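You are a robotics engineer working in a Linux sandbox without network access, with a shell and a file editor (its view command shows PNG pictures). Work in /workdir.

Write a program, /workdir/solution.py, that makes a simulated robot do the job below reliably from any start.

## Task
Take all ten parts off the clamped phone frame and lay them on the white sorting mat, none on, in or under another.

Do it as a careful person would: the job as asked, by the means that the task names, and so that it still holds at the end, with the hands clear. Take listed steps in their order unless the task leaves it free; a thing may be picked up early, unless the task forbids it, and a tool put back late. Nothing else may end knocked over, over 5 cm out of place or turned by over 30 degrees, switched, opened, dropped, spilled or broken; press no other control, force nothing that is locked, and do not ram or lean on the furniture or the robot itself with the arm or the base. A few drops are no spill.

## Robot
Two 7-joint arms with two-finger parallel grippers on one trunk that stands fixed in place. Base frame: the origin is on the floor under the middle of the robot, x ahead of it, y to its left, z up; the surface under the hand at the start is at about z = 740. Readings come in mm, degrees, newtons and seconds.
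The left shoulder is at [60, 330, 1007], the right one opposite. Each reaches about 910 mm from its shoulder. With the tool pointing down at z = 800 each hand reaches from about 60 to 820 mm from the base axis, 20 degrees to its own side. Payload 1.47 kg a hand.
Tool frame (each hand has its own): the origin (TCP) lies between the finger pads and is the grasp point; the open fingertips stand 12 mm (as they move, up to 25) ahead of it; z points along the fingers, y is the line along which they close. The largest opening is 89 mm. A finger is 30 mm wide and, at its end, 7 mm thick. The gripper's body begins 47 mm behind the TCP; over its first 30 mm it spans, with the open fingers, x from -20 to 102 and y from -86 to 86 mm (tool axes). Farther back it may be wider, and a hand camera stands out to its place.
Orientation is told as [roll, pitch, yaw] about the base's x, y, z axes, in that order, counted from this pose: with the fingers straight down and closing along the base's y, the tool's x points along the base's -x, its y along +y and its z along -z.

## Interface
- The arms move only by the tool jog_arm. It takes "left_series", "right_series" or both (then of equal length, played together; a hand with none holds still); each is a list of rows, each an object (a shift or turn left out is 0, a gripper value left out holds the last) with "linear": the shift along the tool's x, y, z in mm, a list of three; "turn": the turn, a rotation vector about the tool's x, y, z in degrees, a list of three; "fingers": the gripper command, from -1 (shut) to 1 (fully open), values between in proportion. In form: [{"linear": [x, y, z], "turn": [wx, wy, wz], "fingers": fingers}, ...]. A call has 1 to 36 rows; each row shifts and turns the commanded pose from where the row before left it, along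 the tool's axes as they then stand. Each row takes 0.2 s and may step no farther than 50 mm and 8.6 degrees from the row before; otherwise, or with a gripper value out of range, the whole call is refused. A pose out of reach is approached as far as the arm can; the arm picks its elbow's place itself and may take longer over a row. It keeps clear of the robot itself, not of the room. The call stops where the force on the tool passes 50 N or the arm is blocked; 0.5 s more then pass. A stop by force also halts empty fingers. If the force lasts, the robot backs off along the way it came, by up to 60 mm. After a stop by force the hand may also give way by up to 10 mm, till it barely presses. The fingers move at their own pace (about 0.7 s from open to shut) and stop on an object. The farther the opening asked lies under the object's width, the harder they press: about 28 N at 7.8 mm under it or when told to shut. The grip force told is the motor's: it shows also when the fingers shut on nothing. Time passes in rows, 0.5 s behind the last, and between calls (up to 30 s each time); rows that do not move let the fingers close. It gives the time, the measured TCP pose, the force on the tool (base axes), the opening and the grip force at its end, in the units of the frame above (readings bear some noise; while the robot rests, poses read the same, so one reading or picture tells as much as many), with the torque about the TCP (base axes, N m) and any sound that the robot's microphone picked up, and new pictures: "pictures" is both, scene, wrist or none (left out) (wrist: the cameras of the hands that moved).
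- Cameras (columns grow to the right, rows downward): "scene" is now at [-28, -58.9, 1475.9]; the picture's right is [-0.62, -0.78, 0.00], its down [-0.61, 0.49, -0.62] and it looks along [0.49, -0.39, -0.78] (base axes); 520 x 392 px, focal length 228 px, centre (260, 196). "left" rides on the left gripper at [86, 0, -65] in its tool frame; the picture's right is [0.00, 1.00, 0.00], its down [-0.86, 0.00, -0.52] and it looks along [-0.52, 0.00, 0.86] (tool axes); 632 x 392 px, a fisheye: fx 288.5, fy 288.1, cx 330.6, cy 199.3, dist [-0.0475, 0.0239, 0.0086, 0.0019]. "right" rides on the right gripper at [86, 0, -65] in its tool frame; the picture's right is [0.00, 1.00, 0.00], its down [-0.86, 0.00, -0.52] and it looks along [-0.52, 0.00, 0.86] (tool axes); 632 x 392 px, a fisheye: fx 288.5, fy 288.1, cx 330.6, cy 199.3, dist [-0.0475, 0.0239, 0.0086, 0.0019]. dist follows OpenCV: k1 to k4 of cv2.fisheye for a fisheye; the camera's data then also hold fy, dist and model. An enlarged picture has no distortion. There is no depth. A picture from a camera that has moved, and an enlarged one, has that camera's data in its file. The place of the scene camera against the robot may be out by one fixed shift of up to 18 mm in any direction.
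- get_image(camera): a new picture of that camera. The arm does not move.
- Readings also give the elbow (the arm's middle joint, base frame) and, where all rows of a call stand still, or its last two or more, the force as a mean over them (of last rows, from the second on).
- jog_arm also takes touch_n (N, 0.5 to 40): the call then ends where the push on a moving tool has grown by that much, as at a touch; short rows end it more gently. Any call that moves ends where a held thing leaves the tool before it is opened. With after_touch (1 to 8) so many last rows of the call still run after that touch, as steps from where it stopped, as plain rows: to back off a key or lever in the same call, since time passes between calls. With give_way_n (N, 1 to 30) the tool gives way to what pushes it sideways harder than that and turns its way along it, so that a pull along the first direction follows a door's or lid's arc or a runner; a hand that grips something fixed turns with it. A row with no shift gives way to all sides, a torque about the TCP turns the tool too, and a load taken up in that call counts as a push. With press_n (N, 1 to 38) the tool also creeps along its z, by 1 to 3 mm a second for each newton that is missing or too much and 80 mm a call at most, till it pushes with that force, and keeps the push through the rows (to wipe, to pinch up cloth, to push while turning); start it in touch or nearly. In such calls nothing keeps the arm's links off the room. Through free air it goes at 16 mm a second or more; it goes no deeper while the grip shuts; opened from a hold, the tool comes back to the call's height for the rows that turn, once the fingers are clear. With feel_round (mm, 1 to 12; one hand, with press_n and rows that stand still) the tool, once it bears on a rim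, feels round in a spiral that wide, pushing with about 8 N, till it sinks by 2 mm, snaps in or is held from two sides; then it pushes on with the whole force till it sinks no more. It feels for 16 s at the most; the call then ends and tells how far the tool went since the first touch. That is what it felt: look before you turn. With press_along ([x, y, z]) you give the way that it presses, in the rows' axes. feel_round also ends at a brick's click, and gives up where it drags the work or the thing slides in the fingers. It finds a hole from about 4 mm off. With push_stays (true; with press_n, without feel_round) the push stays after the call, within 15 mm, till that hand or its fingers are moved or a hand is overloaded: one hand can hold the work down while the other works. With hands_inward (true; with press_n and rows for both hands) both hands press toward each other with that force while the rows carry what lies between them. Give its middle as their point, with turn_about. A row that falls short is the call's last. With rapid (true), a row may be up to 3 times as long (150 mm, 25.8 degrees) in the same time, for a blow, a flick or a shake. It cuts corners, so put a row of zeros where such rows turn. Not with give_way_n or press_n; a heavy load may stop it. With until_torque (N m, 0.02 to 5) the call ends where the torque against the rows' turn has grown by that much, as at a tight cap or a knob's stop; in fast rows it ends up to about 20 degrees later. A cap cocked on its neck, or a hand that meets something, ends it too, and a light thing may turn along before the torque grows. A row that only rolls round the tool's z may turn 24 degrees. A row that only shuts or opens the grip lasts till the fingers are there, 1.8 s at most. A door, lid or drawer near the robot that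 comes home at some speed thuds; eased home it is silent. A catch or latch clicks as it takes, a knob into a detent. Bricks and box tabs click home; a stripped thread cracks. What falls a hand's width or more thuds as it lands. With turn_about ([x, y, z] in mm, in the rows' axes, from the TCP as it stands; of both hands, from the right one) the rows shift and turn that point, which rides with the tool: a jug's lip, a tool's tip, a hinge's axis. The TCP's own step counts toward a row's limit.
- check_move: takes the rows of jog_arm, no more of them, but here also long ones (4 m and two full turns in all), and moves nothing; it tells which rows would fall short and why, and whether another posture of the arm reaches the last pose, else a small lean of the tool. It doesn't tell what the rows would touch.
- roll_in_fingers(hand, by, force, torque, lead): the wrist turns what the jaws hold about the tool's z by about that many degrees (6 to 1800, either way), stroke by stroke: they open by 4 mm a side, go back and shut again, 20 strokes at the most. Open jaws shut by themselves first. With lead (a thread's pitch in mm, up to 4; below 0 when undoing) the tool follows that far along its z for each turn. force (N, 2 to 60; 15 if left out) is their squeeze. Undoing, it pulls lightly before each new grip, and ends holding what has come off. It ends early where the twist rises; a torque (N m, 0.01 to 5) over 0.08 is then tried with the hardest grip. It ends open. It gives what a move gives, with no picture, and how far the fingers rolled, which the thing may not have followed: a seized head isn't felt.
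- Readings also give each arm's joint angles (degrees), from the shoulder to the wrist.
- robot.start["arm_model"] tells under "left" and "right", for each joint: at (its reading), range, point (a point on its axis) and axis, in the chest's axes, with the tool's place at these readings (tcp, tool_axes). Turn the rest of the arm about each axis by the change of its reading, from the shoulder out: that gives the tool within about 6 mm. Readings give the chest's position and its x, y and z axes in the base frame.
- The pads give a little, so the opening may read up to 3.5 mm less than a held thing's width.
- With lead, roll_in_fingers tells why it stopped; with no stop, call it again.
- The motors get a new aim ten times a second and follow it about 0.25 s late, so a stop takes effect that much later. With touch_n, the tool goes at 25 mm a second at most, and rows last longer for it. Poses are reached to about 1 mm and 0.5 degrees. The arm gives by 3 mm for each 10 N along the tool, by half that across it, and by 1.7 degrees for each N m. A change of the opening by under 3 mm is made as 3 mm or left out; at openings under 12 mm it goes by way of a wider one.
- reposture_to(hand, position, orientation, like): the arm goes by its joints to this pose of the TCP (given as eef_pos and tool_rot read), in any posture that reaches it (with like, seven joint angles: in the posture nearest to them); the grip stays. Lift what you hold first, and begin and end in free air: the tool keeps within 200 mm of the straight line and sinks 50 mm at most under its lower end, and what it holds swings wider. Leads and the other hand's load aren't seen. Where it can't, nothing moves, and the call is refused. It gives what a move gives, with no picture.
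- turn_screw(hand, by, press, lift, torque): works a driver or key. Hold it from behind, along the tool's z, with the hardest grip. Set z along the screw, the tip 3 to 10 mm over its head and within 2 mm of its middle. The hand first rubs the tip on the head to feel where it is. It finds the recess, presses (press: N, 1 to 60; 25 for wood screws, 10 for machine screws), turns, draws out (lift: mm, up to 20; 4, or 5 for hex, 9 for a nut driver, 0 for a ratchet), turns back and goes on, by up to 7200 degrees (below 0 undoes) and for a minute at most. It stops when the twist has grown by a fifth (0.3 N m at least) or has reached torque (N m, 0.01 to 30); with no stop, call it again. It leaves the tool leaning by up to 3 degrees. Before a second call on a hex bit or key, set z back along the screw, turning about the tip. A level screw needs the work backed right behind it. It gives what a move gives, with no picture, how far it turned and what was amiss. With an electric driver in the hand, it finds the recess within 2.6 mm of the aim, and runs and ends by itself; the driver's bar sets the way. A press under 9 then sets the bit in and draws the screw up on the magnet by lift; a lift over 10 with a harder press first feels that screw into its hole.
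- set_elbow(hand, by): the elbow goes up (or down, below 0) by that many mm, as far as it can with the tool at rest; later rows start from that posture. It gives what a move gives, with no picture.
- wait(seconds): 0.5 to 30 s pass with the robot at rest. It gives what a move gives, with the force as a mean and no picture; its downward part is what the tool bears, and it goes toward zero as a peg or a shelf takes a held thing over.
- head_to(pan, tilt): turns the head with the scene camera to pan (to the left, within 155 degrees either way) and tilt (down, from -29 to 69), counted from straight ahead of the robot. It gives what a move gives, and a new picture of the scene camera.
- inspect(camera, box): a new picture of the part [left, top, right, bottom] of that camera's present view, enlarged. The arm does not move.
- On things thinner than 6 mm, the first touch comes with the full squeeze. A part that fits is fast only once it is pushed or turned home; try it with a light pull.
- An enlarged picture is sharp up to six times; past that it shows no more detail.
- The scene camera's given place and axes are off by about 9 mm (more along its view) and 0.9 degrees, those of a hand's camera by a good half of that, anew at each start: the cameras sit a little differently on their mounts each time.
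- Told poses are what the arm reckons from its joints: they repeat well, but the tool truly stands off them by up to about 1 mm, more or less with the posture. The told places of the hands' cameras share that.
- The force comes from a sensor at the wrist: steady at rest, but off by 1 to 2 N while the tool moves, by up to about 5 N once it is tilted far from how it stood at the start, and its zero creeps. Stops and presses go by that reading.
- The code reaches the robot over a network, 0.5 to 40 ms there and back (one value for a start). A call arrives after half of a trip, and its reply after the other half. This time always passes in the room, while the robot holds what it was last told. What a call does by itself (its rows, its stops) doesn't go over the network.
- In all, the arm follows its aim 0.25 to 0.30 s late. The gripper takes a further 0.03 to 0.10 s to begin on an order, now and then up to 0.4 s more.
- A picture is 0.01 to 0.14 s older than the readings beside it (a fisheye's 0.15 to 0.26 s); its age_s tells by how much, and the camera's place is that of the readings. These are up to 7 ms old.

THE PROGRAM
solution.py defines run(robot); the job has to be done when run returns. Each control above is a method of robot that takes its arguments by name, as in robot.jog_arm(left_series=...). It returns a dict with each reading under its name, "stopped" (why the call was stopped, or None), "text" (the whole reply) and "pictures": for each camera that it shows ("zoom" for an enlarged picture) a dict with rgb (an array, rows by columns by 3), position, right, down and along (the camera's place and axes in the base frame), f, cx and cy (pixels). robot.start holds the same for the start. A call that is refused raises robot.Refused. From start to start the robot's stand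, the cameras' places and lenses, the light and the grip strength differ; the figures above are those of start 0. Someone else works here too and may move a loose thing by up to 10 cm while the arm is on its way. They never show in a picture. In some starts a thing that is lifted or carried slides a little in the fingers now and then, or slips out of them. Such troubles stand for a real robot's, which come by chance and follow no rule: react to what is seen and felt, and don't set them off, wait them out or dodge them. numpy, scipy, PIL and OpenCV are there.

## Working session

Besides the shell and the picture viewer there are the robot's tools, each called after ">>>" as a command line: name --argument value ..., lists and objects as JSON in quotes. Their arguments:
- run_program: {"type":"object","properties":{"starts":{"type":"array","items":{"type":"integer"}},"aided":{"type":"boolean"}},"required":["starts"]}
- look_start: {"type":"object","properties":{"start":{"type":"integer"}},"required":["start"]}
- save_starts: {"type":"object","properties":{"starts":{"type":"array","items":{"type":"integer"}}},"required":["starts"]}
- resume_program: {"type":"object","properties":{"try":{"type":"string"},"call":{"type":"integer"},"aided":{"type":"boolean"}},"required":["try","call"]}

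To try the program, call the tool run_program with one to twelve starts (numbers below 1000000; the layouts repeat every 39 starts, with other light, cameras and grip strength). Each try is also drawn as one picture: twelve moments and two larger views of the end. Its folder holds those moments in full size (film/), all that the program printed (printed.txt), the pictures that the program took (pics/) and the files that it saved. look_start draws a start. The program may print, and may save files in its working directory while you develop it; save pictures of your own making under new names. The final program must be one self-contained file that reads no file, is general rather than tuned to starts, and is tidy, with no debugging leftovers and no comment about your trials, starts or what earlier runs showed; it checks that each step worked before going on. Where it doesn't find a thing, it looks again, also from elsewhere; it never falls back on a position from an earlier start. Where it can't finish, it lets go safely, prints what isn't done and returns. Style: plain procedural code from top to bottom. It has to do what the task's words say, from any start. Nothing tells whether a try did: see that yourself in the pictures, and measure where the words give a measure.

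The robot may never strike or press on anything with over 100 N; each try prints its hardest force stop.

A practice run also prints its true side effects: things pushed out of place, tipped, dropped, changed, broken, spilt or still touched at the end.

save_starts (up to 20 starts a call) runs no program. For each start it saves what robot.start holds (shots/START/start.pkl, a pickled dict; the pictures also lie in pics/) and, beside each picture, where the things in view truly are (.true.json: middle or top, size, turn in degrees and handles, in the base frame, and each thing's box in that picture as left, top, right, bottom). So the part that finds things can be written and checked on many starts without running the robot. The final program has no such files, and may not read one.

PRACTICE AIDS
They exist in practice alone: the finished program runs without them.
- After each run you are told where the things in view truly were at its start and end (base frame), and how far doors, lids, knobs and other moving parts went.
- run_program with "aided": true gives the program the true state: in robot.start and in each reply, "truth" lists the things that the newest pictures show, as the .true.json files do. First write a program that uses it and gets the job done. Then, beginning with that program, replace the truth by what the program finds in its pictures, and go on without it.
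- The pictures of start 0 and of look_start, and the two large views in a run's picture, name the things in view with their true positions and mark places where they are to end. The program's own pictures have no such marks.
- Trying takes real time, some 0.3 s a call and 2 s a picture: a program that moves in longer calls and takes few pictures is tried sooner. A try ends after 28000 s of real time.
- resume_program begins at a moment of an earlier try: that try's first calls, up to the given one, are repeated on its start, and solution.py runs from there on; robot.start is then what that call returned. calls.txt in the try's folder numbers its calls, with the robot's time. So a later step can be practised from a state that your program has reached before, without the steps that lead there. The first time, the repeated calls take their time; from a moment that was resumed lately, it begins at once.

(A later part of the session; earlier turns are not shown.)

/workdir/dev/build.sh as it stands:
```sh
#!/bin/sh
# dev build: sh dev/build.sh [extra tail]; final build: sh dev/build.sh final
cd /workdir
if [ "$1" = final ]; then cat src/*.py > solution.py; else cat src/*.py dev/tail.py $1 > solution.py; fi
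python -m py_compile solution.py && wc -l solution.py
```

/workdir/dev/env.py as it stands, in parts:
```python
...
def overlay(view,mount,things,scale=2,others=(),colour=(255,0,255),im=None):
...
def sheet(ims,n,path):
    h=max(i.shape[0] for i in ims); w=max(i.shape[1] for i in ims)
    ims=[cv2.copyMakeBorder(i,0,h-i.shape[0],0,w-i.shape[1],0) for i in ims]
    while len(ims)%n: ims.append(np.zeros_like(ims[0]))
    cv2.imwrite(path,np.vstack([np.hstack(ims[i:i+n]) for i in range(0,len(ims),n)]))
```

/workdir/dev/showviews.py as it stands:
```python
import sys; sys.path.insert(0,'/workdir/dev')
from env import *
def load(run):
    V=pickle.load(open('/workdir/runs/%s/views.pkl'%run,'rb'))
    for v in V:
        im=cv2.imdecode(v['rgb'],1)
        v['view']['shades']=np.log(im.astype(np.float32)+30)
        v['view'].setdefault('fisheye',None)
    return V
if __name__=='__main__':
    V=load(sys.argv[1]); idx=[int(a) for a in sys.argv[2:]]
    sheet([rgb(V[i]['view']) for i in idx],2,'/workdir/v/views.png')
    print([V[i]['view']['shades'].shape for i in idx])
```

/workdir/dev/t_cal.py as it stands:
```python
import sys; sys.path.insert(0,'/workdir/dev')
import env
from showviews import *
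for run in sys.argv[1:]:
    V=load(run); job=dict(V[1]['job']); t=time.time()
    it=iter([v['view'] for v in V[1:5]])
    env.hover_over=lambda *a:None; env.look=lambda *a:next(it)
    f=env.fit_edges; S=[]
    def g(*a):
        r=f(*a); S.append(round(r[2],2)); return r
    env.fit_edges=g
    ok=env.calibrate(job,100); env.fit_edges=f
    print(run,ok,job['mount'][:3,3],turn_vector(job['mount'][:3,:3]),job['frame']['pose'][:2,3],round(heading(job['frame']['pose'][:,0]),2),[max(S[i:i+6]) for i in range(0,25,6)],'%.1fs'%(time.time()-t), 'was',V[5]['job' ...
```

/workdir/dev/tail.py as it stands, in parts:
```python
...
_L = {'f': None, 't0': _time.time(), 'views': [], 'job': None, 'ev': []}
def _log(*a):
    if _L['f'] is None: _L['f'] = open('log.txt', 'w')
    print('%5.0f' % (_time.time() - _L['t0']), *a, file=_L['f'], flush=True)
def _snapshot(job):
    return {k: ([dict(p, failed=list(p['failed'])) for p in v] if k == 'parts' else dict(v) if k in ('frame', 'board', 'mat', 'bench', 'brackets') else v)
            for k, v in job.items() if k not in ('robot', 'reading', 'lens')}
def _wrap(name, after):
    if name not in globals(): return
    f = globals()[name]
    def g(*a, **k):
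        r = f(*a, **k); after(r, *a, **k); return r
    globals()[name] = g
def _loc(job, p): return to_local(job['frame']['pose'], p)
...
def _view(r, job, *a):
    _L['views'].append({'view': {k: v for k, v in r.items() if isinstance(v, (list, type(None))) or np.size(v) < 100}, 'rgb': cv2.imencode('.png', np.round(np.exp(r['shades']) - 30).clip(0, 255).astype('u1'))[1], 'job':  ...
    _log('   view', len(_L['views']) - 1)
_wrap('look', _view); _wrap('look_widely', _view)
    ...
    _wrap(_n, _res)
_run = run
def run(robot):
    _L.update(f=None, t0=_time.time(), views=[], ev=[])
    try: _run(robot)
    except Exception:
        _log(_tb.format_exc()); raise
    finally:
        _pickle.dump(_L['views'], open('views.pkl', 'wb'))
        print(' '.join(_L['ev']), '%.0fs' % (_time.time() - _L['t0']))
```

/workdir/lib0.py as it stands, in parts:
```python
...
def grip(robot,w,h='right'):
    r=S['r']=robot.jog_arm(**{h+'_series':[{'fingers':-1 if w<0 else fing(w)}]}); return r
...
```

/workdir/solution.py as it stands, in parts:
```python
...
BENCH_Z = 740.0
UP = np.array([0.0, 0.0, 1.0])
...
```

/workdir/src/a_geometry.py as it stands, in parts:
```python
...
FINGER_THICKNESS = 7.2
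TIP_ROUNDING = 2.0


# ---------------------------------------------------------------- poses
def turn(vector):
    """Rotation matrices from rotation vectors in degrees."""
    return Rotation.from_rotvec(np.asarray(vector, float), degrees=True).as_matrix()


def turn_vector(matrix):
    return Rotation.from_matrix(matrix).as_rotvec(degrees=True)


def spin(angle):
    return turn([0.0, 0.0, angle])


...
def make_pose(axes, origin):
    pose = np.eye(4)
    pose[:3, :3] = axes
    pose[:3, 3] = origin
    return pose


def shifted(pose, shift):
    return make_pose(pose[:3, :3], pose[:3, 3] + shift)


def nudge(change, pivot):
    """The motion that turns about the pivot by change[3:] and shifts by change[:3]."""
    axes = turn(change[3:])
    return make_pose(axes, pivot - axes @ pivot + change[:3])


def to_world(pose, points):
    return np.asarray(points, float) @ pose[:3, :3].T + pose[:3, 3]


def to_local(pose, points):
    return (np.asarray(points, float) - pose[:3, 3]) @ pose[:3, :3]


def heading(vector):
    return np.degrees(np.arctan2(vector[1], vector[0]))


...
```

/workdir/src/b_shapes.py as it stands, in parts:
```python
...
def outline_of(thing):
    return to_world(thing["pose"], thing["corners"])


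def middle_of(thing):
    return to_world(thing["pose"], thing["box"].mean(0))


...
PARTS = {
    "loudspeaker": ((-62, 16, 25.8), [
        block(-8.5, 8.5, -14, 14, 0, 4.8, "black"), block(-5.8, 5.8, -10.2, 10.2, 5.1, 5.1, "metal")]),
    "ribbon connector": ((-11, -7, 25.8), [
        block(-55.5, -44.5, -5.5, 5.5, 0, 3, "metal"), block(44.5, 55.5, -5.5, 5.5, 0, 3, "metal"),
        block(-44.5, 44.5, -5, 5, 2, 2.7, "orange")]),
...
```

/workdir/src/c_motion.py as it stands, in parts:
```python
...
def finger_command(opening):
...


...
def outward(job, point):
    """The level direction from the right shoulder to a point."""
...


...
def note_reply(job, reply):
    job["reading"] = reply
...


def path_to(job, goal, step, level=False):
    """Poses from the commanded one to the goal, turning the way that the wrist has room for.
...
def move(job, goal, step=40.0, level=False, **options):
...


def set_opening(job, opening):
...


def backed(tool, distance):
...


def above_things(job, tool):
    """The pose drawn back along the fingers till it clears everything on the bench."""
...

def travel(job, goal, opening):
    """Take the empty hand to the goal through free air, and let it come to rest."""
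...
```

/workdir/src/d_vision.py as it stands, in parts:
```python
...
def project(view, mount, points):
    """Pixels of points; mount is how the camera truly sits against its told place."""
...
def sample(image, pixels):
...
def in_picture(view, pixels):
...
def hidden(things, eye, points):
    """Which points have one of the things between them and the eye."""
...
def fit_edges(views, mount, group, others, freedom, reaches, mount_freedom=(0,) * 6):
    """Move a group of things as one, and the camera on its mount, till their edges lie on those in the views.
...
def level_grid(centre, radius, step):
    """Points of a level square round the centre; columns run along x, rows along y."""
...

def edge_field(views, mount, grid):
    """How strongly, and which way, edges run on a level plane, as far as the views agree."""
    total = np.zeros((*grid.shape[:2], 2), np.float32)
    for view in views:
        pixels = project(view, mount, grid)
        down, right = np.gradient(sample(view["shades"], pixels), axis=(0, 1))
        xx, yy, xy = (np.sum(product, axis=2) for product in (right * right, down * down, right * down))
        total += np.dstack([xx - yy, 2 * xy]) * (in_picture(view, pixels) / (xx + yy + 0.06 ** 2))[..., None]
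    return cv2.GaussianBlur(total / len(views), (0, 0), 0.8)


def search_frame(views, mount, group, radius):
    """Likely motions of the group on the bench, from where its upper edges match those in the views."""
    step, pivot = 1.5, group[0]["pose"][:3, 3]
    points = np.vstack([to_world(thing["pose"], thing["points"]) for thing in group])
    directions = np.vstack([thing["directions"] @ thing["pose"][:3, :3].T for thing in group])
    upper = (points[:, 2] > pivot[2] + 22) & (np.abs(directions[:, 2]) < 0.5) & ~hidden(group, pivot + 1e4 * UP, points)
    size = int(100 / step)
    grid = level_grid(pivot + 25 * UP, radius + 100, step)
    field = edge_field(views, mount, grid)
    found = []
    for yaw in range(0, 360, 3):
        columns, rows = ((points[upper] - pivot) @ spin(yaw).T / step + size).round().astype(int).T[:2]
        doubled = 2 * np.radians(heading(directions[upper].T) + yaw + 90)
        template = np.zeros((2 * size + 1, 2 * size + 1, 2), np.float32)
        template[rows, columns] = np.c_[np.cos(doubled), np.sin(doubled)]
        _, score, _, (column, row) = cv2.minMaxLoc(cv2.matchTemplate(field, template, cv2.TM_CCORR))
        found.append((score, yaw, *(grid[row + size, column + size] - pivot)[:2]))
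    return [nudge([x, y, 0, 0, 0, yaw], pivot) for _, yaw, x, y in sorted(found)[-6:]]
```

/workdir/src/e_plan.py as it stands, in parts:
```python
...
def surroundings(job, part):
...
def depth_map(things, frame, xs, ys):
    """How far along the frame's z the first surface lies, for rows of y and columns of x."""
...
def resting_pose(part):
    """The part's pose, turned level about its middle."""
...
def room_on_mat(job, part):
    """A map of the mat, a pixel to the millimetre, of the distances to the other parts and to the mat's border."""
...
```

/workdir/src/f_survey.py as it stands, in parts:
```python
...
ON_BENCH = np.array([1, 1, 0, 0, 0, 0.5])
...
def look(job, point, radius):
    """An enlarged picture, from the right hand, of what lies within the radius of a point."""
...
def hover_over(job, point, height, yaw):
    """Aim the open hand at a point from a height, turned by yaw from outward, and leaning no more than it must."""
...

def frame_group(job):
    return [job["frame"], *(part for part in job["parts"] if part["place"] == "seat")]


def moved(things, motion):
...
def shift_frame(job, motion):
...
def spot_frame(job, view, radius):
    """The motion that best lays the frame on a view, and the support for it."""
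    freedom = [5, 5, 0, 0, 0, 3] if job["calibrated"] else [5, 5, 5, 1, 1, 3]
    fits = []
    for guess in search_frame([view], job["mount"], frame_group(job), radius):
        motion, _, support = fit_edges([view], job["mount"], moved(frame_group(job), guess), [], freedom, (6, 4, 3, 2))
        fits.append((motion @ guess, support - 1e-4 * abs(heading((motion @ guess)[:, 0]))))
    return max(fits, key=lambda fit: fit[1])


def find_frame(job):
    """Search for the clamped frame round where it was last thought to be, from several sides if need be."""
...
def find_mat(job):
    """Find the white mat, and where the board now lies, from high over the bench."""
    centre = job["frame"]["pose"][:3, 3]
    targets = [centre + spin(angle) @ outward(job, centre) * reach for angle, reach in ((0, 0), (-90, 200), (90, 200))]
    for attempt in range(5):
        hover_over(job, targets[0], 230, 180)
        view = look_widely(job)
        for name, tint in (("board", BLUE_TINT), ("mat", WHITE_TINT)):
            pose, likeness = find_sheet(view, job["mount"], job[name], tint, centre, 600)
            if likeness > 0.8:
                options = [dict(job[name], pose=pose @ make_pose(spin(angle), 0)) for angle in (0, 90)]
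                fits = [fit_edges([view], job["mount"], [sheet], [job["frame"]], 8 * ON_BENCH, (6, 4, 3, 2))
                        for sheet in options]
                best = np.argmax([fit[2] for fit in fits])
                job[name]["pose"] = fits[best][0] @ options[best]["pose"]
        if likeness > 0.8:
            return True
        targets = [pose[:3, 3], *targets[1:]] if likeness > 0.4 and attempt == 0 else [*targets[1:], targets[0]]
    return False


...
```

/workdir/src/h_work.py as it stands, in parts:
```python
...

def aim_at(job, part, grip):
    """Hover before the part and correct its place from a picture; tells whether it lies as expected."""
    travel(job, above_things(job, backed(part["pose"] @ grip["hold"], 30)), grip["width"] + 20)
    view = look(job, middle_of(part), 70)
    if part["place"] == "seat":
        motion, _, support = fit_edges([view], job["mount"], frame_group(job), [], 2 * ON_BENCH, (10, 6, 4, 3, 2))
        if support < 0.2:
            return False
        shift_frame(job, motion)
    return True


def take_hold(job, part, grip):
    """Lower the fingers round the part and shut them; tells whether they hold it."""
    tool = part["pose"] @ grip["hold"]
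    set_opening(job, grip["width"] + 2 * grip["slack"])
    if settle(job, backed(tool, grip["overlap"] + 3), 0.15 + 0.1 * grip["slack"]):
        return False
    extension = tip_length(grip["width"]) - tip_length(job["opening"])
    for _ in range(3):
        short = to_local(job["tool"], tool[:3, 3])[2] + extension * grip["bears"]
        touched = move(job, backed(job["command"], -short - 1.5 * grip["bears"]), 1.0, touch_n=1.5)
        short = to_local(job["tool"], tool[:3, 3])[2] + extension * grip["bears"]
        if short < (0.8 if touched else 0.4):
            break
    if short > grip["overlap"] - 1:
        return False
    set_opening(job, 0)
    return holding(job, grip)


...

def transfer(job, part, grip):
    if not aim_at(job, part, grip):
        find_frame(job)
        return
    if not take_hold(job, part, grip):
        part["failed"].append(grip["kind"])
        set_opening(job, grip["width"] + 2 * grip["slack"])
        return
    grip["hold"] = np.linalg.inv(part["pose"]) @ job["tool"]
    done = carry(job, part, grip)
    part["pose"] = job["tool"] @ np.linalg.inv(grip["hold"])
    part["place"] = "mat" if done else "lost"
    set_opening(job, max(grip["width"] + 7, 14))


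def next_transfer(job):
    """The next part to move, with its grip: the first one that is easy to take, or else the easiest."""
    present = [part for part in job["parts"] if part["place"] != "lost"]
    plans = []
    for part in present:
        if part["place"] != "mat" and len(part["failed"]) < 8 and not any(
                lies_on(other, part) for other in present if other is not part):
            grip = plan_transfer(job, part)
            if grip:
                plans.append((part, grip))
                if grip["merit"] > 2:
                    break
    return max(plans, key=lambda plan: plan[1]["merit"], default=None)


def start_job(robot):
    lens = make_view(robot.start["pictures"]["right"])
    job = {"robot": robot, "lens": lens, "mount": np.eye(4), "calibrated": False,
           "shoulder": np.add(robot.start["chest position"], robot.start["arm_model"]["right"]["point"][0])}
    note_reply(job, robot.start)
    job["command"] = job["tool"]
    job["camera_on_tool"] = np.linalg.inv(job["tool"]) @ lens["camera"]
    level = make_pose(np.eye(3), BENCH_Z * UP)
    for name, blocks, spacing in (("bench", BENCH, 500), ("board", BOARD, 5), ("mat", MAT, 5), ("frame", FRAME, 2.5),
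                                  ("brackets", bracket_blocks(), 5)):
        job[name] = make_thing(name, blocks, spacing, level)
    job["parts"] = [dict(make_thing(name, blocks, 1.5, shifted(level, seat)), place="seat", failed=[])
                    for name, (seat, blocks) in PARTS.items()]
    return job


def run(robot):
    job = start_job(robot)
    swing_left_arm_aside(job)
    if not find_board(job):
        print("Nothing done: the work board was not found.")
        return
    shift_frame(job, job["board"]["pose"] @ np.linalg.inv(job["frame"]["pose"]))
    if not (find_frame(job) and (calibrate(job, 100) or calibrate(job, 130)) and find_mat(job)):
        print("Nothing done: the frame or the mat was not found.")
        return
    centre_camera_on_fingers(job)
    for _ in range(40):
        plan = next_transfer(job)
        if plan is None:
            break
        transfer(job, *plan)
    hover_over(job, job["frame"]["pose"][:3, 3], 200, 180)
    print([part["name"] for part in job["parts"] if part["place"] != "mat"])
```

View /workdir/v/a.png

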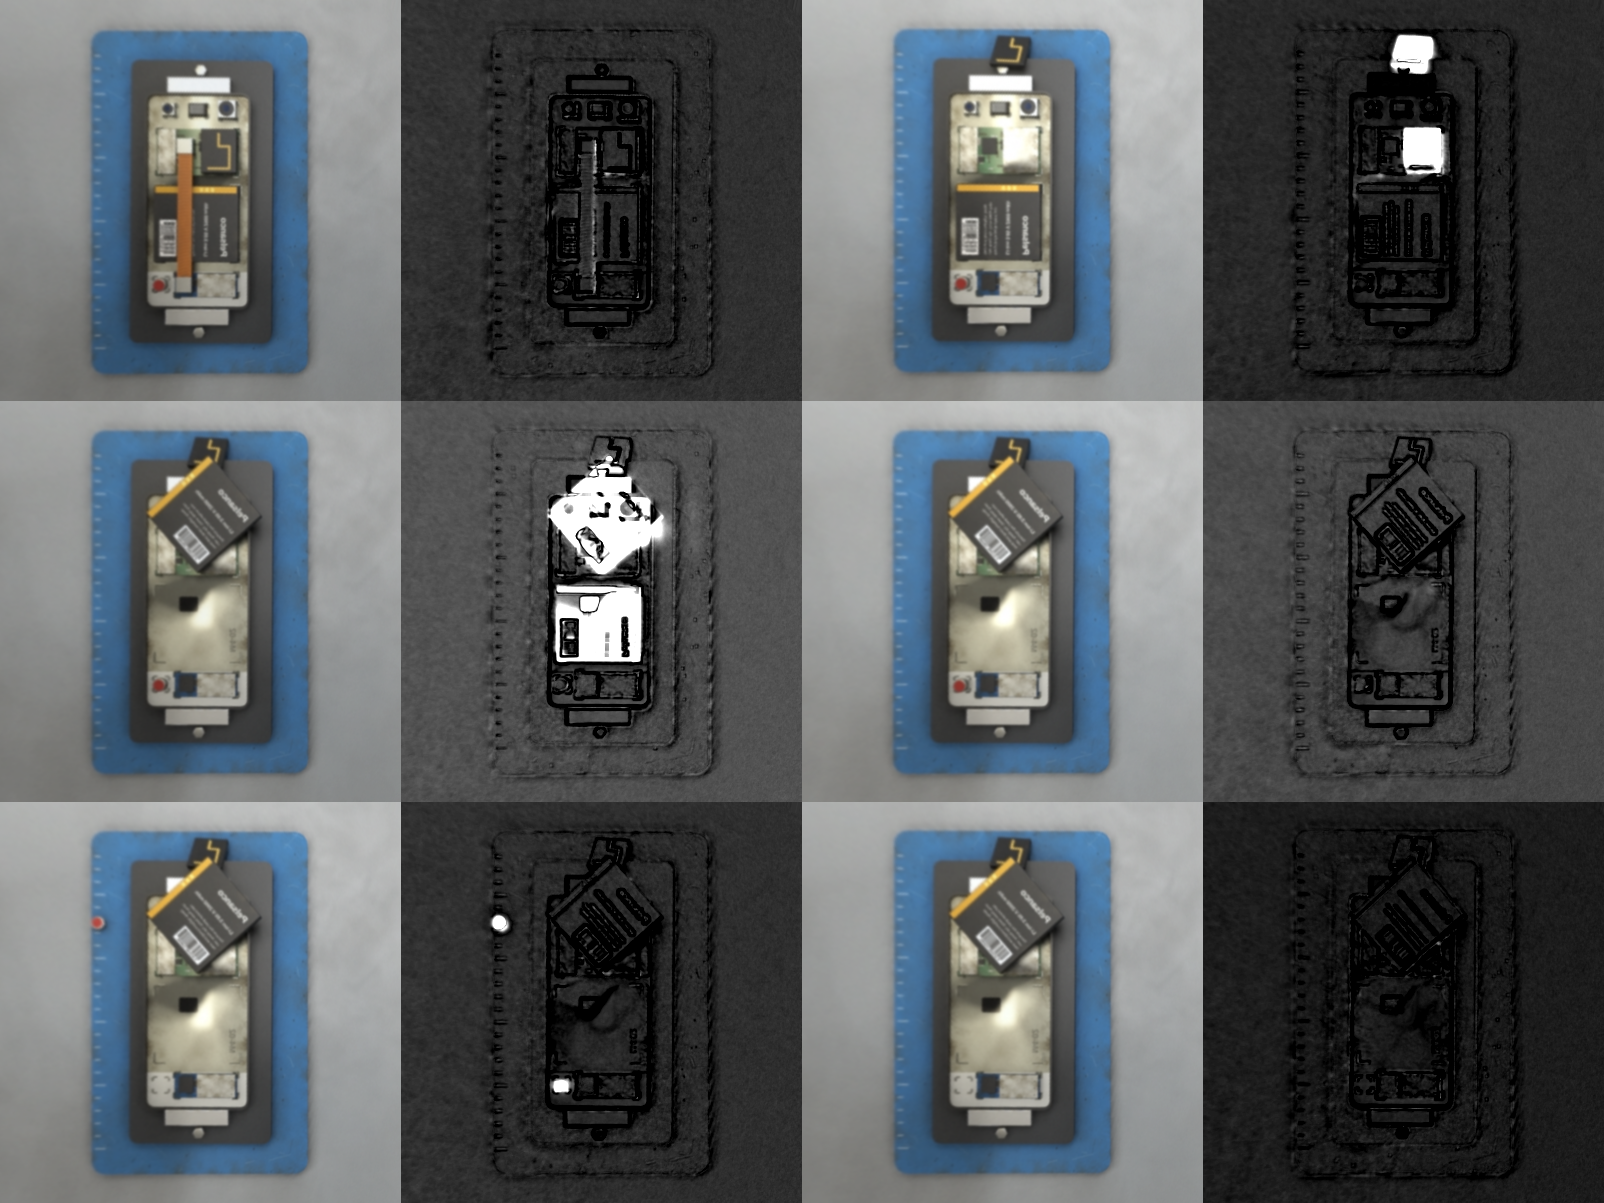

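```bash
cd /workdir && python - <<'EOF'
s=open('src/d_vision.py').read()
old=s[s.index('def search_frame('):]
new='''def match_from_above(field, grid, group, pivot, lowest):
    """Places on the grid, best first, where the group's upper edges match the field: score, place and turn of the pivot."""
    step = grid[0, 1, 0] - grid[0, 0, 0]
    points = np.vstack([to_world(thing["pose"], thing["points"]) for thing in group])
    directions = np.vstack([thing["directions"] @ thing["pose"][:3, :3].T for thing in group])
    upper = (points[:, 2] > lowest) & (np.abs(directions[:, 2]) < 0.5) & ~hidden(group, pivot + 1e4 * UP, points)
    offsets = (points[upper] - pivot) * [1, 1, 0] / step
    size = int(np.linalg.norm(offsets, axis=1).max()) + 1
    field = np.pad(field, ((size, size), (size, size), (0, 0)))
    best, yaws = np.zeros((2, *grid.shape[:2]), np.float32)
    for yaw in range(0, 360, 3 if size > 20 else 10):
        columns, rows = (offsets @ spin(yaw).T + size).round().astype(int).T[:2]
        doubled = 2 * np.radians(heading(directions[upper].T) + yaw + 90)
        template = np.zeros((2 * size + 1, 2 * size + 1, 2), np.float32)
        template[rows, columns] = np.c_[np.cos(doubled), np.sin(doubled)]
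        score = cv2.matchTemplate(field, template, cv2.TM_CCORR) / len(offsets)
        yaws[score > best] = yaw
        best = np.maximum(best, score)
    peaks = np.argwhere((best > 0.02) & (best == cv2.dilate(best, np.ones((15, 15)))))
    return sorted(((best[k], grid[k], yaws[k]) for k in map(tuple, peaks)), key=lambda peak: -peak[0])[:4]
'''
s=s.replace(old,new)
open('src/d_vision.py','w').write(s)
s=open('src/f_survey.py').read()
old=s[s.index('    fits = []\n    for guess in search_frame'):s.index('        motion, _, support = fit_edges([view], job["mount"], moved(frame_group')]
new='''    pivot = to_world(job["frame"]["pose"], [0, 0, 25])
    grid = level_grid(pivot, radius + 90, 1.5)
    matches = match_from_above(edge_field(view, job["mount"], grid), grid, frame_group(job), pivot, pivot[2] - 3)
    fits = [(np.eye(4), 0.0)]
    for (_, place, yaw), flip in product(matches[:3], (0, 180)):
        guess = nudge(np.r_[place - pivot, 0, 0, yaw + flip], pivot)
'''
s=s.replace(old,new)
open('src/f_survey.py','w').write(s)
s=open('src/d_vision.py').read()
old=s[s.index('def edge_field('):s.index('def match_from_above')]
new='''def edge_field(view, mount, grid):
    """How strongly, and which way, the view's edges run when it is laid on a level plane."""
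    pixels = project(view, mount, grid)
    down, right = np.gradient(sample(view["shades"], pixels), axis=(0, 1))
    xx, yy, xy = (np.sum(product, axis=2) for product in (right * right, down * down, right * down))
    faint = 0.04 * max(grid[0, 1, 0] - grid[0, 0, 0], 0.7)
    field = np.dstack([xx - yy, 2 * xy]) * (in_picture(view, pixels) / (xx + yy + faint ** 2))[..., None]
    return cv2.GaussianBlur(field.astype(np.float32), (0, 0), 0.8)


'''
s=s.replace(old,new)
open('src/d_vision.py','w').write(s)
EOF
cat > src/g_search.py <<'EOF'


# ---------------------------------------------------------------- finding a part that got away

BOX_TURNS = Rotation.create_group("O").as_matrix()
OCTANTS = np.array(list(product((-1, 1), repeat=3)))


def changes(now, before, mount, grid):
    """How far, from 0 to 1, two views from one place differ at each point of the grid."""
    new, old = (sample(view["shades"], project(view, mount, grid)) for view in (now, before))
    new -= np.median(new - old, axis=(0, 1))
    differs = np.maximum(new - cv2.dilate(old, np.ones((3, 3))), cv2.erode(old, np.ones((3, 3))) - new).max(2)
    differs = cv2.GaussianBlur(differs.clip(0, 0.2), (0, 0), 1.5)
    return cv2.dilate(((differs - 0.02) / 0.06).clip(0, 1), np.ones((5, 5)))


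def likely_places(job, part, views):
    """Where the part's outline shows in the views, above all where they changed since it was first touched."""
    upright = dict(part, pose=make_pose(np.eye(3), -part["box"].mean(0)))
    found = []
    for (now, before), height in product(zip(views, part["before"]), (8, 28)):
        grid = level_grid([*now["aim"][:2], job["bench"]["pose"][2, 3] + height], 190, 1.0)
        field = edge_field(now, job["mount"], grid) * (0.2 + 0.8 * changes(now, before, job["mount"], grid))[..., None]
        eye = (now["camera"] @ job["mount"])[:3, 3]
        found += [{"score": score, "pose": make_pose(spin(yaw), place), "sight": (place - eye) / (place - eye)[2]}
                  for score, place, yaw in match_from_above(field, grid, [upright], np.zeros(3), -99)]
    places = []
    for place in sorted(found, key=lambda place: -place["score"]):
        offsets = [other["pose"][:3, 3] - place["pose"][:3, 3] for other in places]
        if all(np.linalg.norm(offset - offset[2] * place["sight"]) > 7 for offset in offsets):
            places.append(place)
    return places


def height_map(things, grid):
    top = make_pose(np.diag([1.0, 1.0, -1.0]), (BENCH_Z + 80) * UP)
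    return (top[2, 3] - depth_map(things, top, grid[0, :, 0], grid[:, 0, 1])).astype(np.float32)


def hull_points(part):
    """Points on the part's solid blocks, counted from its middle."""
    points = []
    for piece in (piece for piece in part["blocks"] if piece["solid"]):
        middle = piece["box"].mean(0)
        low, high = middle + (piece["box"] - middle) * [[0.72 if piece["corner"] else 1] * 2 + [1]]
        points += product(*(np.linspace(a, b, int((b - a) / 7) + 2) for a, b in zip(low, high)))
    return np.array(points) - part["box"].mean(0)


def resting_heights(hull, axes, middles, heights, grid):
    """How high the middles lie when the part, so turned, is let down on what is there."""
    offsets = hull.astype(np.float32) @ axes.transpose(0, 2, 1).astype(np.float32)
    cells = ((middles[:, None, :2] + offsets[..., :2] - grid[0, 0, :2]) / (grid[0, 1, 0] - grid[0, 0, 0])).round()
    return (sample(heights, cells)[..., 0] - offsets[..., 2]).max(1)


def edge_agreement(part, axes, middles, fields, grid, stride):
    """For many poses of the part, by how much its edges agree better than chance with the fields seen from each eye."""
    own = (part["points"] - part["box"].mean(0))[::stride].astype(np.float32)
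    visible = np.array([~hidden([dict(part, pose=np.eye(4))], corner * [500, 500, 1000], part["points"][::stride])
                        for corner in OCTANTS])
    turned = axes.transpose(0, 2, 1).astype(np.float32)
    offsets, directions = own @ turned, part["directions"][::stride].astype(np.float32) @ turned
    total = 0.0
    for eye, field in fields:
        rays = offsets + (middles - eye)[:, None].astype(np.float32)
        slant = rays[..., :2] / rays[..., 2:]
        found = sample(field, (slant * np.float32(grid[0, 0, 2] - eye[2]) + np.float32(eye - grid[0, 0])[:2]) / 0.4)
        x, y = np.moveaxis(directions[..., :2] - slant * directions[..., 2:], -1, 0)
        length = np.sqrt(x * x + y * y) + 1e-6
        agreement = (found[..., 0] * (y * y - x * x) - found[..., 1] * 2 * x * y) / length - 0.25 * length
        total += np.sum(agreement * visible[((eye - middles)[:, None] @ axes > 0)[:, 0] @ [4, 2, 1]], axis=1)
    return total / len(own) / len(fields)


def fit_part(job, part, views, place):
    """The part's best pose near a place, from many tried poses that rest on what is there; also its merit."""
    things, hull = surroundings(job, part), hull_points(part)
    radius = np.linalg.norm(hull, axis=1).max()
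    grid = level_grid(place["pose"][:3, 3], radius + 35, 0.4)
    heights = cv2.erode(height_map(things, grid), np.ones((5, 5)))
    fields = [((view["camera"] @ job["mount"])[:3, 3], edge_field(view, job["mount"], grid)) for view in views]
    random = np.random.default_rng(len(part["failed"]))
    lying = BOX_TURNS[np.abs(BOX_TURNS[:, 2]) @ np.ptp(part["box"], axis=0) < 14]
    count, degrees = 20000, 57 / radius
    tilts = random.normal(size=(count, 2)) * random.choice([0, 0, 5, 18], (count, 1))
    axes = (turn(np.c_[tilts, np.zeros(count)]) @ turn(np.outer(random.normal(size=count) * 2.5 * degrees, UP))
            @ place["pose"][:3, :3] @ lying[random.integers(len(lying), size=count)])
    middles = place["pose"][:3, 3] + random.normal(size=(count, 3)) * [2, 2, 0]
    for _ in range(2):
        middles += np.outer(resting_heights(hull, axes, middles, heights, grid) - middles[:, 2], place["sight"])
    for blur, keep in ((1.2, 300), (1.0, 150), (0.8, 80), (0.6, 40), (0.4, 20), (0.3, 8)):
        blurred = [(eye, cv2.GaussianBlur(field, (0, 0), blur / 0.4)) for eye, field in fields]
        blurred = [(eye, field / (np.linalg.norm(field, axis=2, keepdims=True) + 0.3)) for eye, field in blurred]
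        gap = middles[:, 2] - resting_heights(hull, axes, middles, heights, grid)
        score = (edge_agreement(part, axes, middles, blurred, grid, len(part["points"]) // 90 + 1)
                 - 0.03 * (np.abs(gap) - 0.5).clip(0) - 0.03 * (1 - np.abs(axes[:, 2]).max(1)) ** 0.5)
        brood = 1 if len(score) == count else 40
        best = np.arange(0, len(score), brood) + score.reshape(-1, brood).argmax(1)
        best = best[np.argsort(-score[best])[:keep]]
        jitter = random.normal(size=(keep * 40, 6)) * blur * (np.arange(keep * 40) % 40 / 40)[:, None]
        axes = turn(jitter[:, 3:] * degrees) @ np.repeat(axes[best], 40, axis=0)
        middles = np.repeat(middles[best], 40, axis=0) + jitter[:, :3]
    fits = []
    for turned, middle in zip(axes[::40], middles[::40]):
        guess = dict(part, pose=make_pose(turned, middle - turned @ part["box"].mean(0)))
        motion, _, support = fit_edges(views, job["mount"], [guess], things, [1, 1, 1, *[degrees] * 3], (4, 3, 2))
        pose = motion @ guess["pose"]
        merit = edge_agreement(part, pose[None, :3, :3], middle_of(dict(part, pose=pose))[None], blurred, grid, 1)[0]
        fits.append((pose, support, merit))
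    return max(fits, key=lambda fit: fit[2])
EOF
cat > dev/t_loc.py <<'EOF'
import sys; sys.path.insert(0,'/workdir/dev')
import env
from showviews import *
ims=[]
for run in sys.argv[1:]:
  V=load(run); C=pickle.load(open('/workdir/runs/%s/cases.pkl'%run,'rb'))
  for c in C:
    job=dict(V[c['close'][0]]['job']); part=[p for p in job['parts'] if p['name']==c['name']][0]
    def ov(idx): return [dict(V[i]['view'],aim=a) for i,a in zip(idx,job['lookouts'])]
    part['before']=ov(c['before']); t=time.time(); T=np.array(c['truth']['centre'])
    places=likely_places(job,part,ov(c['after'])); t1=time.time()-t
    off=[np.linalg.norm((p['pose'][:3,3]+p['sight']*(T[2]+2-p['pose'][2,3])-T)[:2]) for p in places]
    print(c['name'],' '.join('%.2f/%.0f'%(p['score'],o) for p,o in zip(places[:5],off)),'%.1fs'%t1)
    views=[V[i]['view'] for i in c['close']]; t=time.time()
    pose,sup,mer=fit_part(job,part,views,places[int(np.argmin(off))])
    q=dict(part,pose=pose)
    print('    err',middle_of(q)-T,'tilt %.1f/%d yaw %.1f/%d sup %.2f merit %.2f %.1fs'%(np.degrees(np.arccos(pose[2,2])),c['truth']['tilt'],heading(pose[:,0]),c['truth']['yaw'],sup,mer,time.time()-t))
    ims.append(cv2.resize(overlay(views[1],job['mount'],[q],1),(400,400),interpolation=cv2.INTER_AREA))
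sheet(ims,4,'/workdir/v/a.png')
EOF
python dev/t_loc.py 022_start0; python dev/t_cal.py 022_start8 022_start0 021_start9 021_start4 | sed 's/np.float64//g' | cut -c1-130
```

```text
loudspeaker 0.25/48 0.25/2 0.23/16 0.22/56 0.22/31 1.9s
    err [-0.52  0.99  0.26] tilt 0.6/0 yaw 88.8/-91 sup 0.49 merit 0.32 1.1s
ribbon connector 0.10/3 0.10/6 0.08/11 0.07/165 0.07/167 5.4s
    err [-0.31  0.61 -0.16] tilt 0.9/0 yaw -89.5/-90 sup 0.68 merit 0.28 1.6s
antenna cover 0.34/2 0.31/1 0.30/74 0.17/18 0.15/24 6.2s
    err [0.08 0.43 0.08] tilt 26.6/27 yaw -86.7/-87 sup 0.36 merit 0.27 1.1s
battery 0.47/1 0.23/51 0.21/45 0.20/52 0.18/79 4.9s
    err [-0.74  0.96  0.21] tilt 4.2/4 yaw -130.7/-131 sup 0.50 merit 0.33 1.8s
vibration motor 0.21/173 0.17/151 0.12/171 0.11/2 0.10/45 1.9s
    err [0.38 1.04 0.01] tilt 1.9/0 yaw -99.4/-90 sup 0.37 merit 0.32 0.7s
vibration motor 0.56/1 0.16/135 0.15/132 0.14/140 0.11/12 1.9s
    err [0.35 0.63 0.26] tilt 1.1/0 yaw -129.6/4 sup 0.37 merit 0.36 0.7s
charging board 0.16/284 0.16/294 0.14/293 0.10/283 0.06/466 7.0s
    err [-0.49  0.52 -0.43] tilt 3.3/0 yaw -89.2/-89 sup 0.40 merit 0.26 1.3s
022_start8 True [-3.57  4.49  2.77] [-0.74  0.36 -0.11] [ 528.64 -249.85] -89.97 [(0.64), (0.59), (0.57), (0.66), (0.61)] 3.7s was
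022_start0 True [ 1.91 -1.81 -1.37] [-0.56 -0.09  0.5 ] [ 428.97 -249.24] -90.03 [(0.57), (0.48), (0.52), (0.59), (0.53)] 3.7s was
021_start9 True [ 2.95 -0.48  0.26] [-0.74 -0.2   0.03] [586.61 162.61] -45.06 [(0.66), (0.55), (0.56), (0.62), (0.6)] 3.6s was [ 
021_start4 True [1.73 0.41 0.19] [-0.57 -0.23 -0.44] [656.84  90.83] -45.12 [(0.65), (0.56), (0.57), (0.63), (0.6)] 3.7s was [1.75/workdir/src/g_search.py:98: RuntimeWarning: invalid value encountered in sqrt
  - 0.03 * (np.abs(gap) - 0.5).clip(0) - 0.03 * (1 - np.abs(axes[:, 2]).max(1)) ** 0.5)
```

View /workdir/v/a.png

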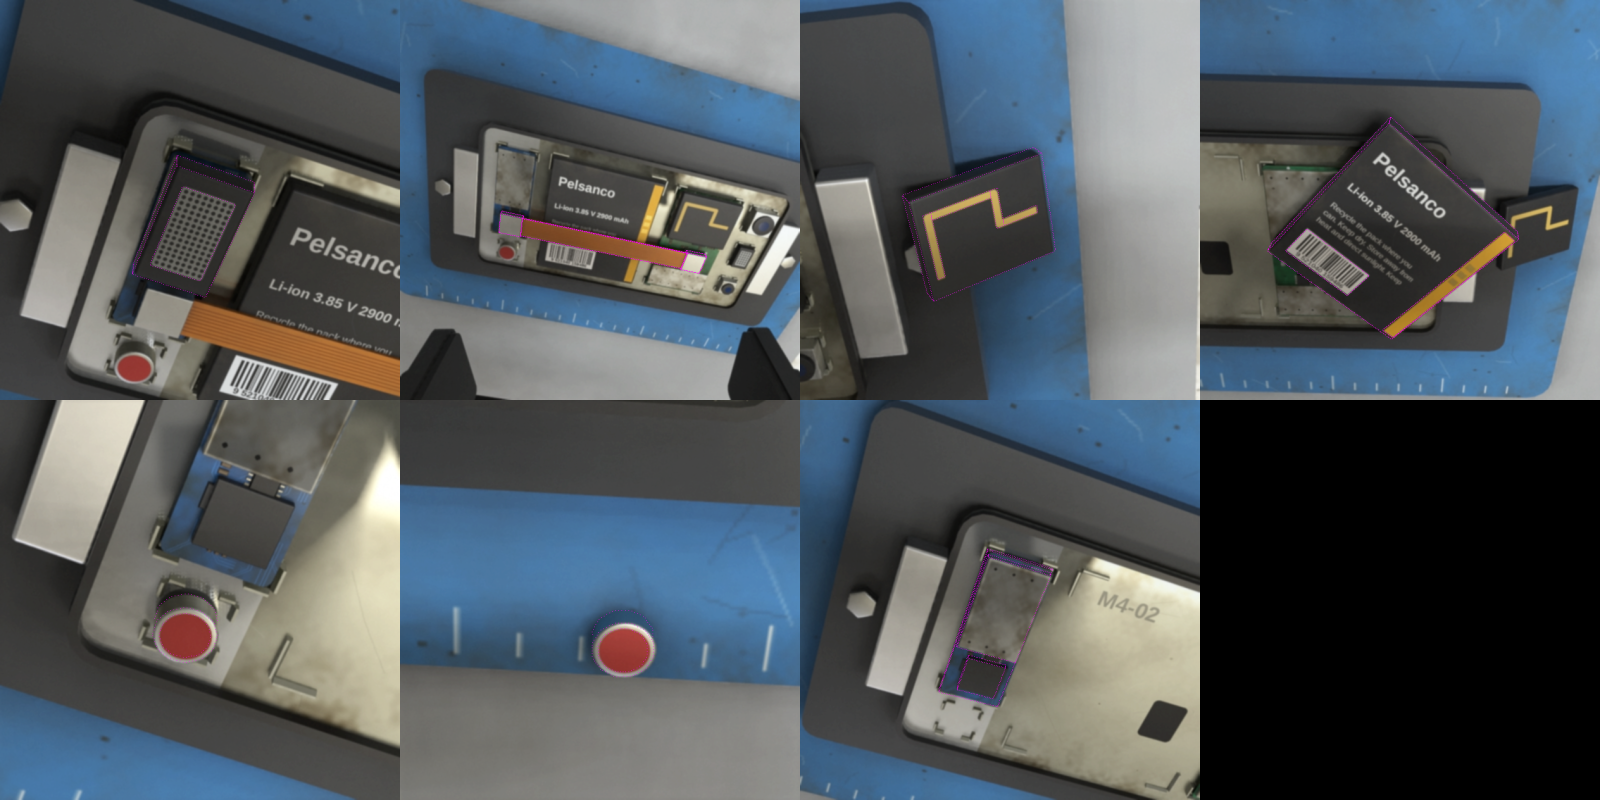

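```bash
cd /workdir && python - <<'EOF'
s=open('src/g_search.py').read()
old=s[s.index('def likely_places('):s.index('def height_map(')]
new='''def likely_places(job, part, pairs):
    """Where the part's outline shows in pairs of a new and an old view, above all where they differ or it sat."""
    upright = dict(part, pose=make_pose(np.eye(3), -part["box"].mean(0)))
    seat = to_world(job["frame"]["pose"], PARTS[part["name"]][0])
    found = []
    for (now, before), height in product(pairs, (8, 28)):
        grid = level_grid([*now["aim"][:2], job["bench"]["pose"][2, 3] + height], 180, 1.0)
        at_seat = np.linalg.norm((grid - seat)[..., :2], axis=2) < np.linalg.norm(part["box"][1]) + 2
        weight = np.maximum(changes(now, before, job["mount"], grid), 0.2 + 0.6 * at_seat)
        weight /= 1 + np.sum((grid - middle_of(part)) ** 2, axis=2) / 250 ** 2
        field = edge_field(now, job["mount"], grid) * weight[..., None].astype(np.float32)
        eye = (now["camera"] @ job["mount"])[:3, 3]
        found += [{"score": score, "pose": make_pose(spin(yaw), place), "sight": (place - eye) / (place - eye)[2]}
                  for score, place, yaw in match_from_above(field, grid, [upright], np.zeros(3), -99)]
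    places = []
    for place in sorted(found, key=lambda place: -place["score"]):
        offsets = [other["pose"][:3, 3] - place["pose"][:3, 3] for other in places]
        if all(np.linalg.norm(offset - offset[2] * place["sight"]) > 7 for offset in offsets):
            places.append(place)
    return places


'''
s=s.replace(old,new)
old=s[s.index('def fit_part('):]
new='''def fit_part(job, part, views, place):
    """The part's best pose near a place, and its merit; bred from many poses that rest on what is there."""
    things, hull = surroundings(job, part), hull_points(part)
    radius = np.linalg.norm(hull, axis=1).max()
    grid = level_grid(place["pose"][:3, 3], radius + 35, 0.4)
    heights = cv2.erode(height_map(things, grid), np.ones((5, 5)))
    fields = [((view["camera"] @ job["mount"])[:3, 3], edge_field(view, job["mount"], grid)) for view in views]

    def merits(axes, middles, blur, stride):
        blurred = [(eye, cv2.GaussianBlur(field, (0, 0), blur / 0.4)) for eye, field in fields]
        blurred = [(eye, field / (np.linalg.norm(field, axis=2, keepdims=True) + 0.3)) for eye, field in blurred]
        gap = middles[:, 2] - resting_heights(hull, axes, middles, heights, grid)
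        tilt = np.sort(np.abs(axes[:, 2]))[:, 1]
        return edge_agreement(part, axes, middles, blurred, grid, stride) - 0.03 * (np.abs(gap) - 1).clip(0) - 0.03 * tilt

    random = np.random.default_rng(part["tries"])
    lying = BOX_TURNS[np.abs(BOX_TURNS[:, 2]) @ np.ptp(part["box"], axis=0) < 14]
    count, degrees = 20000, 57 / radius
    tilts = random.normal(size=(count, 3)) * [1, 1, 0] * random.choice([0, 0, 5, 18], (count, 1))
    yaws = np.outer(random.normal(size=count) * 2.5 * degrees, UP)
    axes = turn(tilts) @ turn(yaws) @ place["pose"][:3, :3] @ lying[random.integers(len(lying), size=count)]
    middles = place["pose"][:3, 3] + random.normal(size=(count, 3)) * [2, 2, 0]
    for _ in range(2):
        middles += np.outer(resting_heights(hull, axes, middles, heights, grid) - middles[:, 2], place["sight"])
    brood = 1
    for blur, keep in ((1.2, 300), (1.0, 150), (0.8, 80), (0.6, 40), (0.4, 20), (0.3, 8)):
        score = merits(axes, middles, blur, len(part["points"]) // 90 + 1)
        best = np.arange(0, len(score), brood) + score.reshape(-1, brood).argmax(1)
        brood = 40
        best = np.repeat(best[np.argsort(-score[best])[:keep]], brood)
        jitter = random.normal(size=(len(best), 6)) * blur * np.tile(np.linspace(0, 1, brood), keep)[:, None]
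        axes, middles = turn(jitter[:, 3:] * degrees) @ axes[best], middles[best] + jitter[:, :3]
    poses = []
    for turned, middle in zip(axes[::brood], middles[::brood]):
        guess = dict(part, pose=make_pose(turned, middle - turned @ part["box"].mean(0)))
        poses.append(fit_edges(views, job["mount"], [guess], things, [1, 1, 1, *[degrees] * 3], (4, 3, 2))[0] @ guess["pose"])
    poses = np.array(poses)
    score = merits(poses[:, :3, :3], (poses @ [*part["box"].mean(0), 1])[:, :3], 0.3, 1)
    return poses[score.argmax()], score.max()


def set_at_rest(job, part):
    """Put a part that was just found into its seat, or flat on what it lies on, if it is that near to either."""
    level = dict(part, pose=resting_pose(part))
    grid = level_grid(middle_of(part), 70, 0.5)
    height = resting_heights(hull_points(part), level["pose"][None, :3, :3], middle_of(part)[None],
                             height_map(surroundings(job, part), grid), grid)[0]
    level["pose"] = shifted(level["pose"], (height - middle_of(part)[2]) * UP)
    seated = dict(part, pose=job["frame"]["pose"] @ make_pose(np.eye(3), PARTS[part["name"]][0]))
    part["place"] = "loose"
    for option, place in ((level, "loose"), (seated, "seat")):
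        apart = np.linalg.norm((outline_of(part)[:, None] - outline_of(option)) * [0.5, 0.5, 1], axis=2)
        if apart.min(1).max() < 0.8:
            part.update(pose=option["pose"], place=place)


def lies_well(job, part):
    """Whether the part lies on the mat itself, well inside it and apart from the others."""
    points = to_local(job["mat"]["pose"], to_world(part["pose"], np.vstack([part["corners"], part["points"]])))
    gap, border = sample(room_on_mat(job, part), points[:, :2] + job["mat"]["box"][1, :2]).min(0)
    tilt = np.sort(np.abs(part["pose"][2, :3]))[1]
    return gap > 3 and border > 6 and points[:, 2].min() < 1.5 and (tilt < 0.2 or part["blocks"][0]["corner"] > 0)


def look_closely(job, point, radius, first_yaw):
    views = []
    for yaw in (0, 85, 170):
        hover_over(job, point, 90, first_yaw + yaw)
        views.append(look(job, point, radius))
    return views


def locate(job, part):
    """Find a part that got away: first where the overview has changed, then farther round."""
    radius = np.linalg.norm(part["box"][1]) + 40
    last = middle_of(part) * [1, 1, 0] + job["bench"]["pose"][2, 3] * UP
    best = None, 0.0
    for wider in (False, True):
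        pairs = zip(job["overview"], part["before"])
        if wider:
            around = [last + spin(angle) @ outward(job, last) * 140 for angle in (0, 90, 180, 270)]
            pairs = [*zip(job["overview"], job["first overview"]), *((view, view) for view in look_over(job, around))]
        for place in likely_places(job, part, pairs)[:6 if wider else 4]:
            views = look_closely(job, place["pose"][:3, 3], radius, 75 + 20 * ((part["tries"] + wider) % 3))
            pose, merit = fit_part(job, part, views, place)
            middle = middle_of(dict(part, pose=pose))
            merit -= 0.05 * sum(np.linalg.norm(middle - empty) < 5 for empty in part["missed at"])
            best = max(best, (pose, merit), key=lambda fit: fit[1])
            if merit > 0.24:
                break
        if best[1] > 0.15:
            part["pose"] = best[0]
            set_at_rest(job, part)
            return True
    return False


def check_parts(job):
    """Look over the bench, make sure of the parts on the mat, and find those that are not where they should be."""
    job["overview"] = look_over(job, job["lookouts"])
    view = job["overview"][0]
    if fit_edges([view], job["mount"], [job["mat"]], [job["frame"]], 2 * ON_BENCH, (4, 3, 2))[2] < 0.15:
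        find_mat(job)
    for part in job["parts"]:
        if part["place"] == "mat":
            motion, _, support = fit_edges([view], job["mount"], [part], [], [3, 3, 0, 0, 0, 5], (8, 5, 3, 2))
            part["pose"] = motion @ part["pose"]
            part["place"] = "lost" if support < 0.25 else "mat"
    for part in job["parts"]:
        if part["place"] == "lost" and part["tries"] < MOST_TRIES:
            part["tries"] += 0 if locate(job, part) else 4
    for part in job["parts"]:
        if part["place"] in ("mat", "loose"):
            part["place"] = "mat" if lies_well(job, part) else "loose"
'''
s=s.replace(old,new)
open('src/g_search.py','w').write(s)

s=open('src/f_survey.py').read()
s=s.replace('''def frame_group(job):''','''def look_over(job, points):
    """A picture of the stretch of bench round each point, from high above it."""
    views = []
    for point in points:
        hover_over(job, point, 200, 180)
        views.append(dict(look(job, point, 175), aim=point))
    return views


def frame_group(job):''')
s=s.replace('''        if likeness > 0.8:
            return True
''','''        if likeness > 0.8:
            job["lookouts"] = [job["mat"]["pose"][:3, 3], centre + 20 * UP]
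            return True
''')
open('src/f_survey.py','w').write(s)
s=open('src/a_geometry.py').read()
s=s.replace("TIP_ROUNDING = 2.0\n","TIP_ROUNDING = 2.0\nMOST_TRIES = 12\n")
open('src/a_geometry.py','w').write(s)

s=open('src/h_work.py').read()
old=s[s.index('def aim_at('):s.index('def take_hold(')]
new='''def aim_at(job, part, grip):
    """Hover before the part and correct its place from a picture; tells whether it lies as expected."""
    travel(job, above_things(job, backed(part["pose"] @ grip["hold"], 30)), grip["width"] + 20)
    view = look(job, middle_of(part), 70)
    group = frame_group(job) if part["place"] == "seat" else [part]
    others = [other for other in job["parts"] if other["place"] == "loose" and other is not part]
    motion, _, support = fit_edges([view], job["mount"], group, others, 2 * ON_BENCH, (10, 6, 4, 3, 2))
    if support < 0.15:
        return False
    if part["place"] == "seat":
        shift_frame(job, motion)
    else:
        part["pose"] = motion @ part["pose"]
    return True


'''
s=s.replace(old,new)
old=s[s.index('def transfer('):s.index('def next_transfer(')]
new='''def transfer(job, part, grip):
    """Try to move the part to its spot. It is then noted as on the mat, or as lost and to be looked for."""
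    part.setdefault("before", job["overview"])
    part["tries"] += 1
    if not aim_at(job, part, grip):
        if part["place"] != "seat":
            part["place"] = "lost"
        elif find_frame(job):
            find_mat(job)
        return
    part["place"] = "lost"
    if not take_hold(job, part, grip):
        part["failed"].append(grip["kind"])
        part["missed at"].append(middle_of(part))
        set_opening(job, grip["width"] + 2 * grip["slack"])
        return
    grip["hold"] = np.linalg.inv(part["pose"]) @ job["tool"]
    done = carry(job, part, grip)
    part["pose"] = job["tool"] @ np.linalg.inv(grip["hold"])
    if done:
        part.update(pose=resting_pose(part), place="mat")
        part["pose"][2, 3] += job["mat"]["pose"][2, 3] - outline_of(part)[:, 2].min()
    set_opening(job, max(grip["width"] + 7, 14))


'''
s=s.replace(old,new)
s=s.replace('len(part["failed"]) < 8 and not any(','part["tries"] < MOST_TRIES and not any(')
s=s.replace('''place="seat", failed=[])
                    for name''','''place="seat", tries=0, failed=[],
                         **{"missed at": []}) for name''')
s=s.replace('''    for _ in range(40):
        plan = next_transfer(job)
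        if plan is None:
            break
        transfer(job, *plan)
    hover_over(job, job["frame"]["pose"][:3, 3], 200, 180)
''','''    job["first overview"] = job["overview"] = look_over(job, job["lookouts"])
    while plan := next_transfer(job):
        transfer(job, *plan)
        check_parts(job)
''')
open('src/h_work.py','w').write(s)

s=open('dev/tail.py').read()
s=s.replace("[dict(p, failed=list(p['failed'])) for p in v]","[{a: (list(b) if isinstance(b, list) else b.copy() if a == 'pose' else b) for a, b in p.items() if a != 'before'} for p in v]")
s=s.replace("if k not in ('robot', 'reading', 'lens')","if k not in ('robot', 'reading', 'lens', 'overview', 'first overview')")
s=s.replace("    _log('   view', len(_L['views']) - 1)","    r['index'] = len(_L['views']) - 1\n    _log('   view', len(_L['views']) - 1)")
s=s.replace("_run = run\n",'''_fit_part = fit_part
def fit_part(job, part, views, place):
    _L['quiet'] = True; r = _fit_part(job, part, views, place); _L['quiet'] = False
    q = dict(part, pose=r[0])
    _log('  FIT', part['name'], 'score %.2f' % place['score'], 'merit %.2f' % r[1], 'at', _loc(job, middle_of(q)), 'world', middle_of(q), 'up', r[0][2, :3], 'yaw %.0f' % heading(r[0][:, 0]), 'views', [v['index'] for v in views])
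    _L.setdefault('fits', []).append(dict(name=part['name'], views=[v['index'] for v in views], place=place, pose=r[0], merit=r[1], before=[v['index'] for v in part['before']], after=[v['index'] for v in job['overview']]))
    return r
_wrap('check_parts', lambda r, job: _log('  STATE', ' '.join('%s:%s' % (p['name'][:4], p['place']) for p in job['parts'])))
_run = run
''')
s=s.replace("views=[], ev=[])\n    try","views=[], ev=[], fits=[])\n    try")
s=s.replace("        _pickle.dump(_L['views'], open('views.pkl', 'wb'))\n","        _pickle.dump(_L['views'], open('views.pkl', 'wb')); _pickle.dump(_L['fits'], open('fits.pkl', 'wb'))\n")
open('dev/tail.py','w').write(s)
EOF
cat > dev/x_drop.py <<'EOF'


# ---- dev: let go of parts in mid-carry, to practise finding them again
_carry = carry
_RNG = {}
def carry(job, part, grip):
    rng = _RNG.setdefault(id(job), np.random.default_rng(int(job['lens']['shades'].sum() * 10) % 99999))
    if part.get('drops', 0) >= 1: return _carry(job, part, grip)
    part['drops'] = part.get('drops', 0) + 1
    goal = grip["spot"] @ grip["hold"]; start = job['command']
    height = job["bench"]["pose"][2, 3] + 40 + 0.05 * np.ptp(part["box"], axis=0).max()
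    move(job, shifted(start, 8 * UP), 2)
    move(job, shifted(start, max(height - outline_of(part)[:, 2].min(), 12) * UP), 8)
    path = path_to(job, shifted(goal, (height - 740) * UP), 16, True)
    us = np.array([_loc(job, (p @ np.linalg.inv(grip['hold']))[:3, 3])[0] for p in path])
    k = int(np.abs(us - rng.uniform(us[0] + 10, 175)).argmin())
    k = max(min(k, len(path) - 3), 0)
    poses, rows = [job['command']], []
    for g in path[:k + 3]:
        lin = np.round(to_local(poses[-1], g[:3, 3]), 1); ang = np.round(turn_vector(poses[-1][:3, :3].T @ g[:3, :3]), 1)
        rows.append({'linear': lin.tolist(), 'turn': ang.tolist()}); poses.append(poses[-1] @ make_pose(turn(ang), lin))
    rows[k]['fingers'] = finger_command(grip['width'] + 12)
    note_reply(job, job['robot'].jog_arm(right_series=rows)); job['command'] = job['tool']
    _log('  LET GO', part['name'], 'u %.0f' % us[k])
    return False
EOF
sh dev/build.sh dev/x_drop.py
```

```text
1256 solution.py
```

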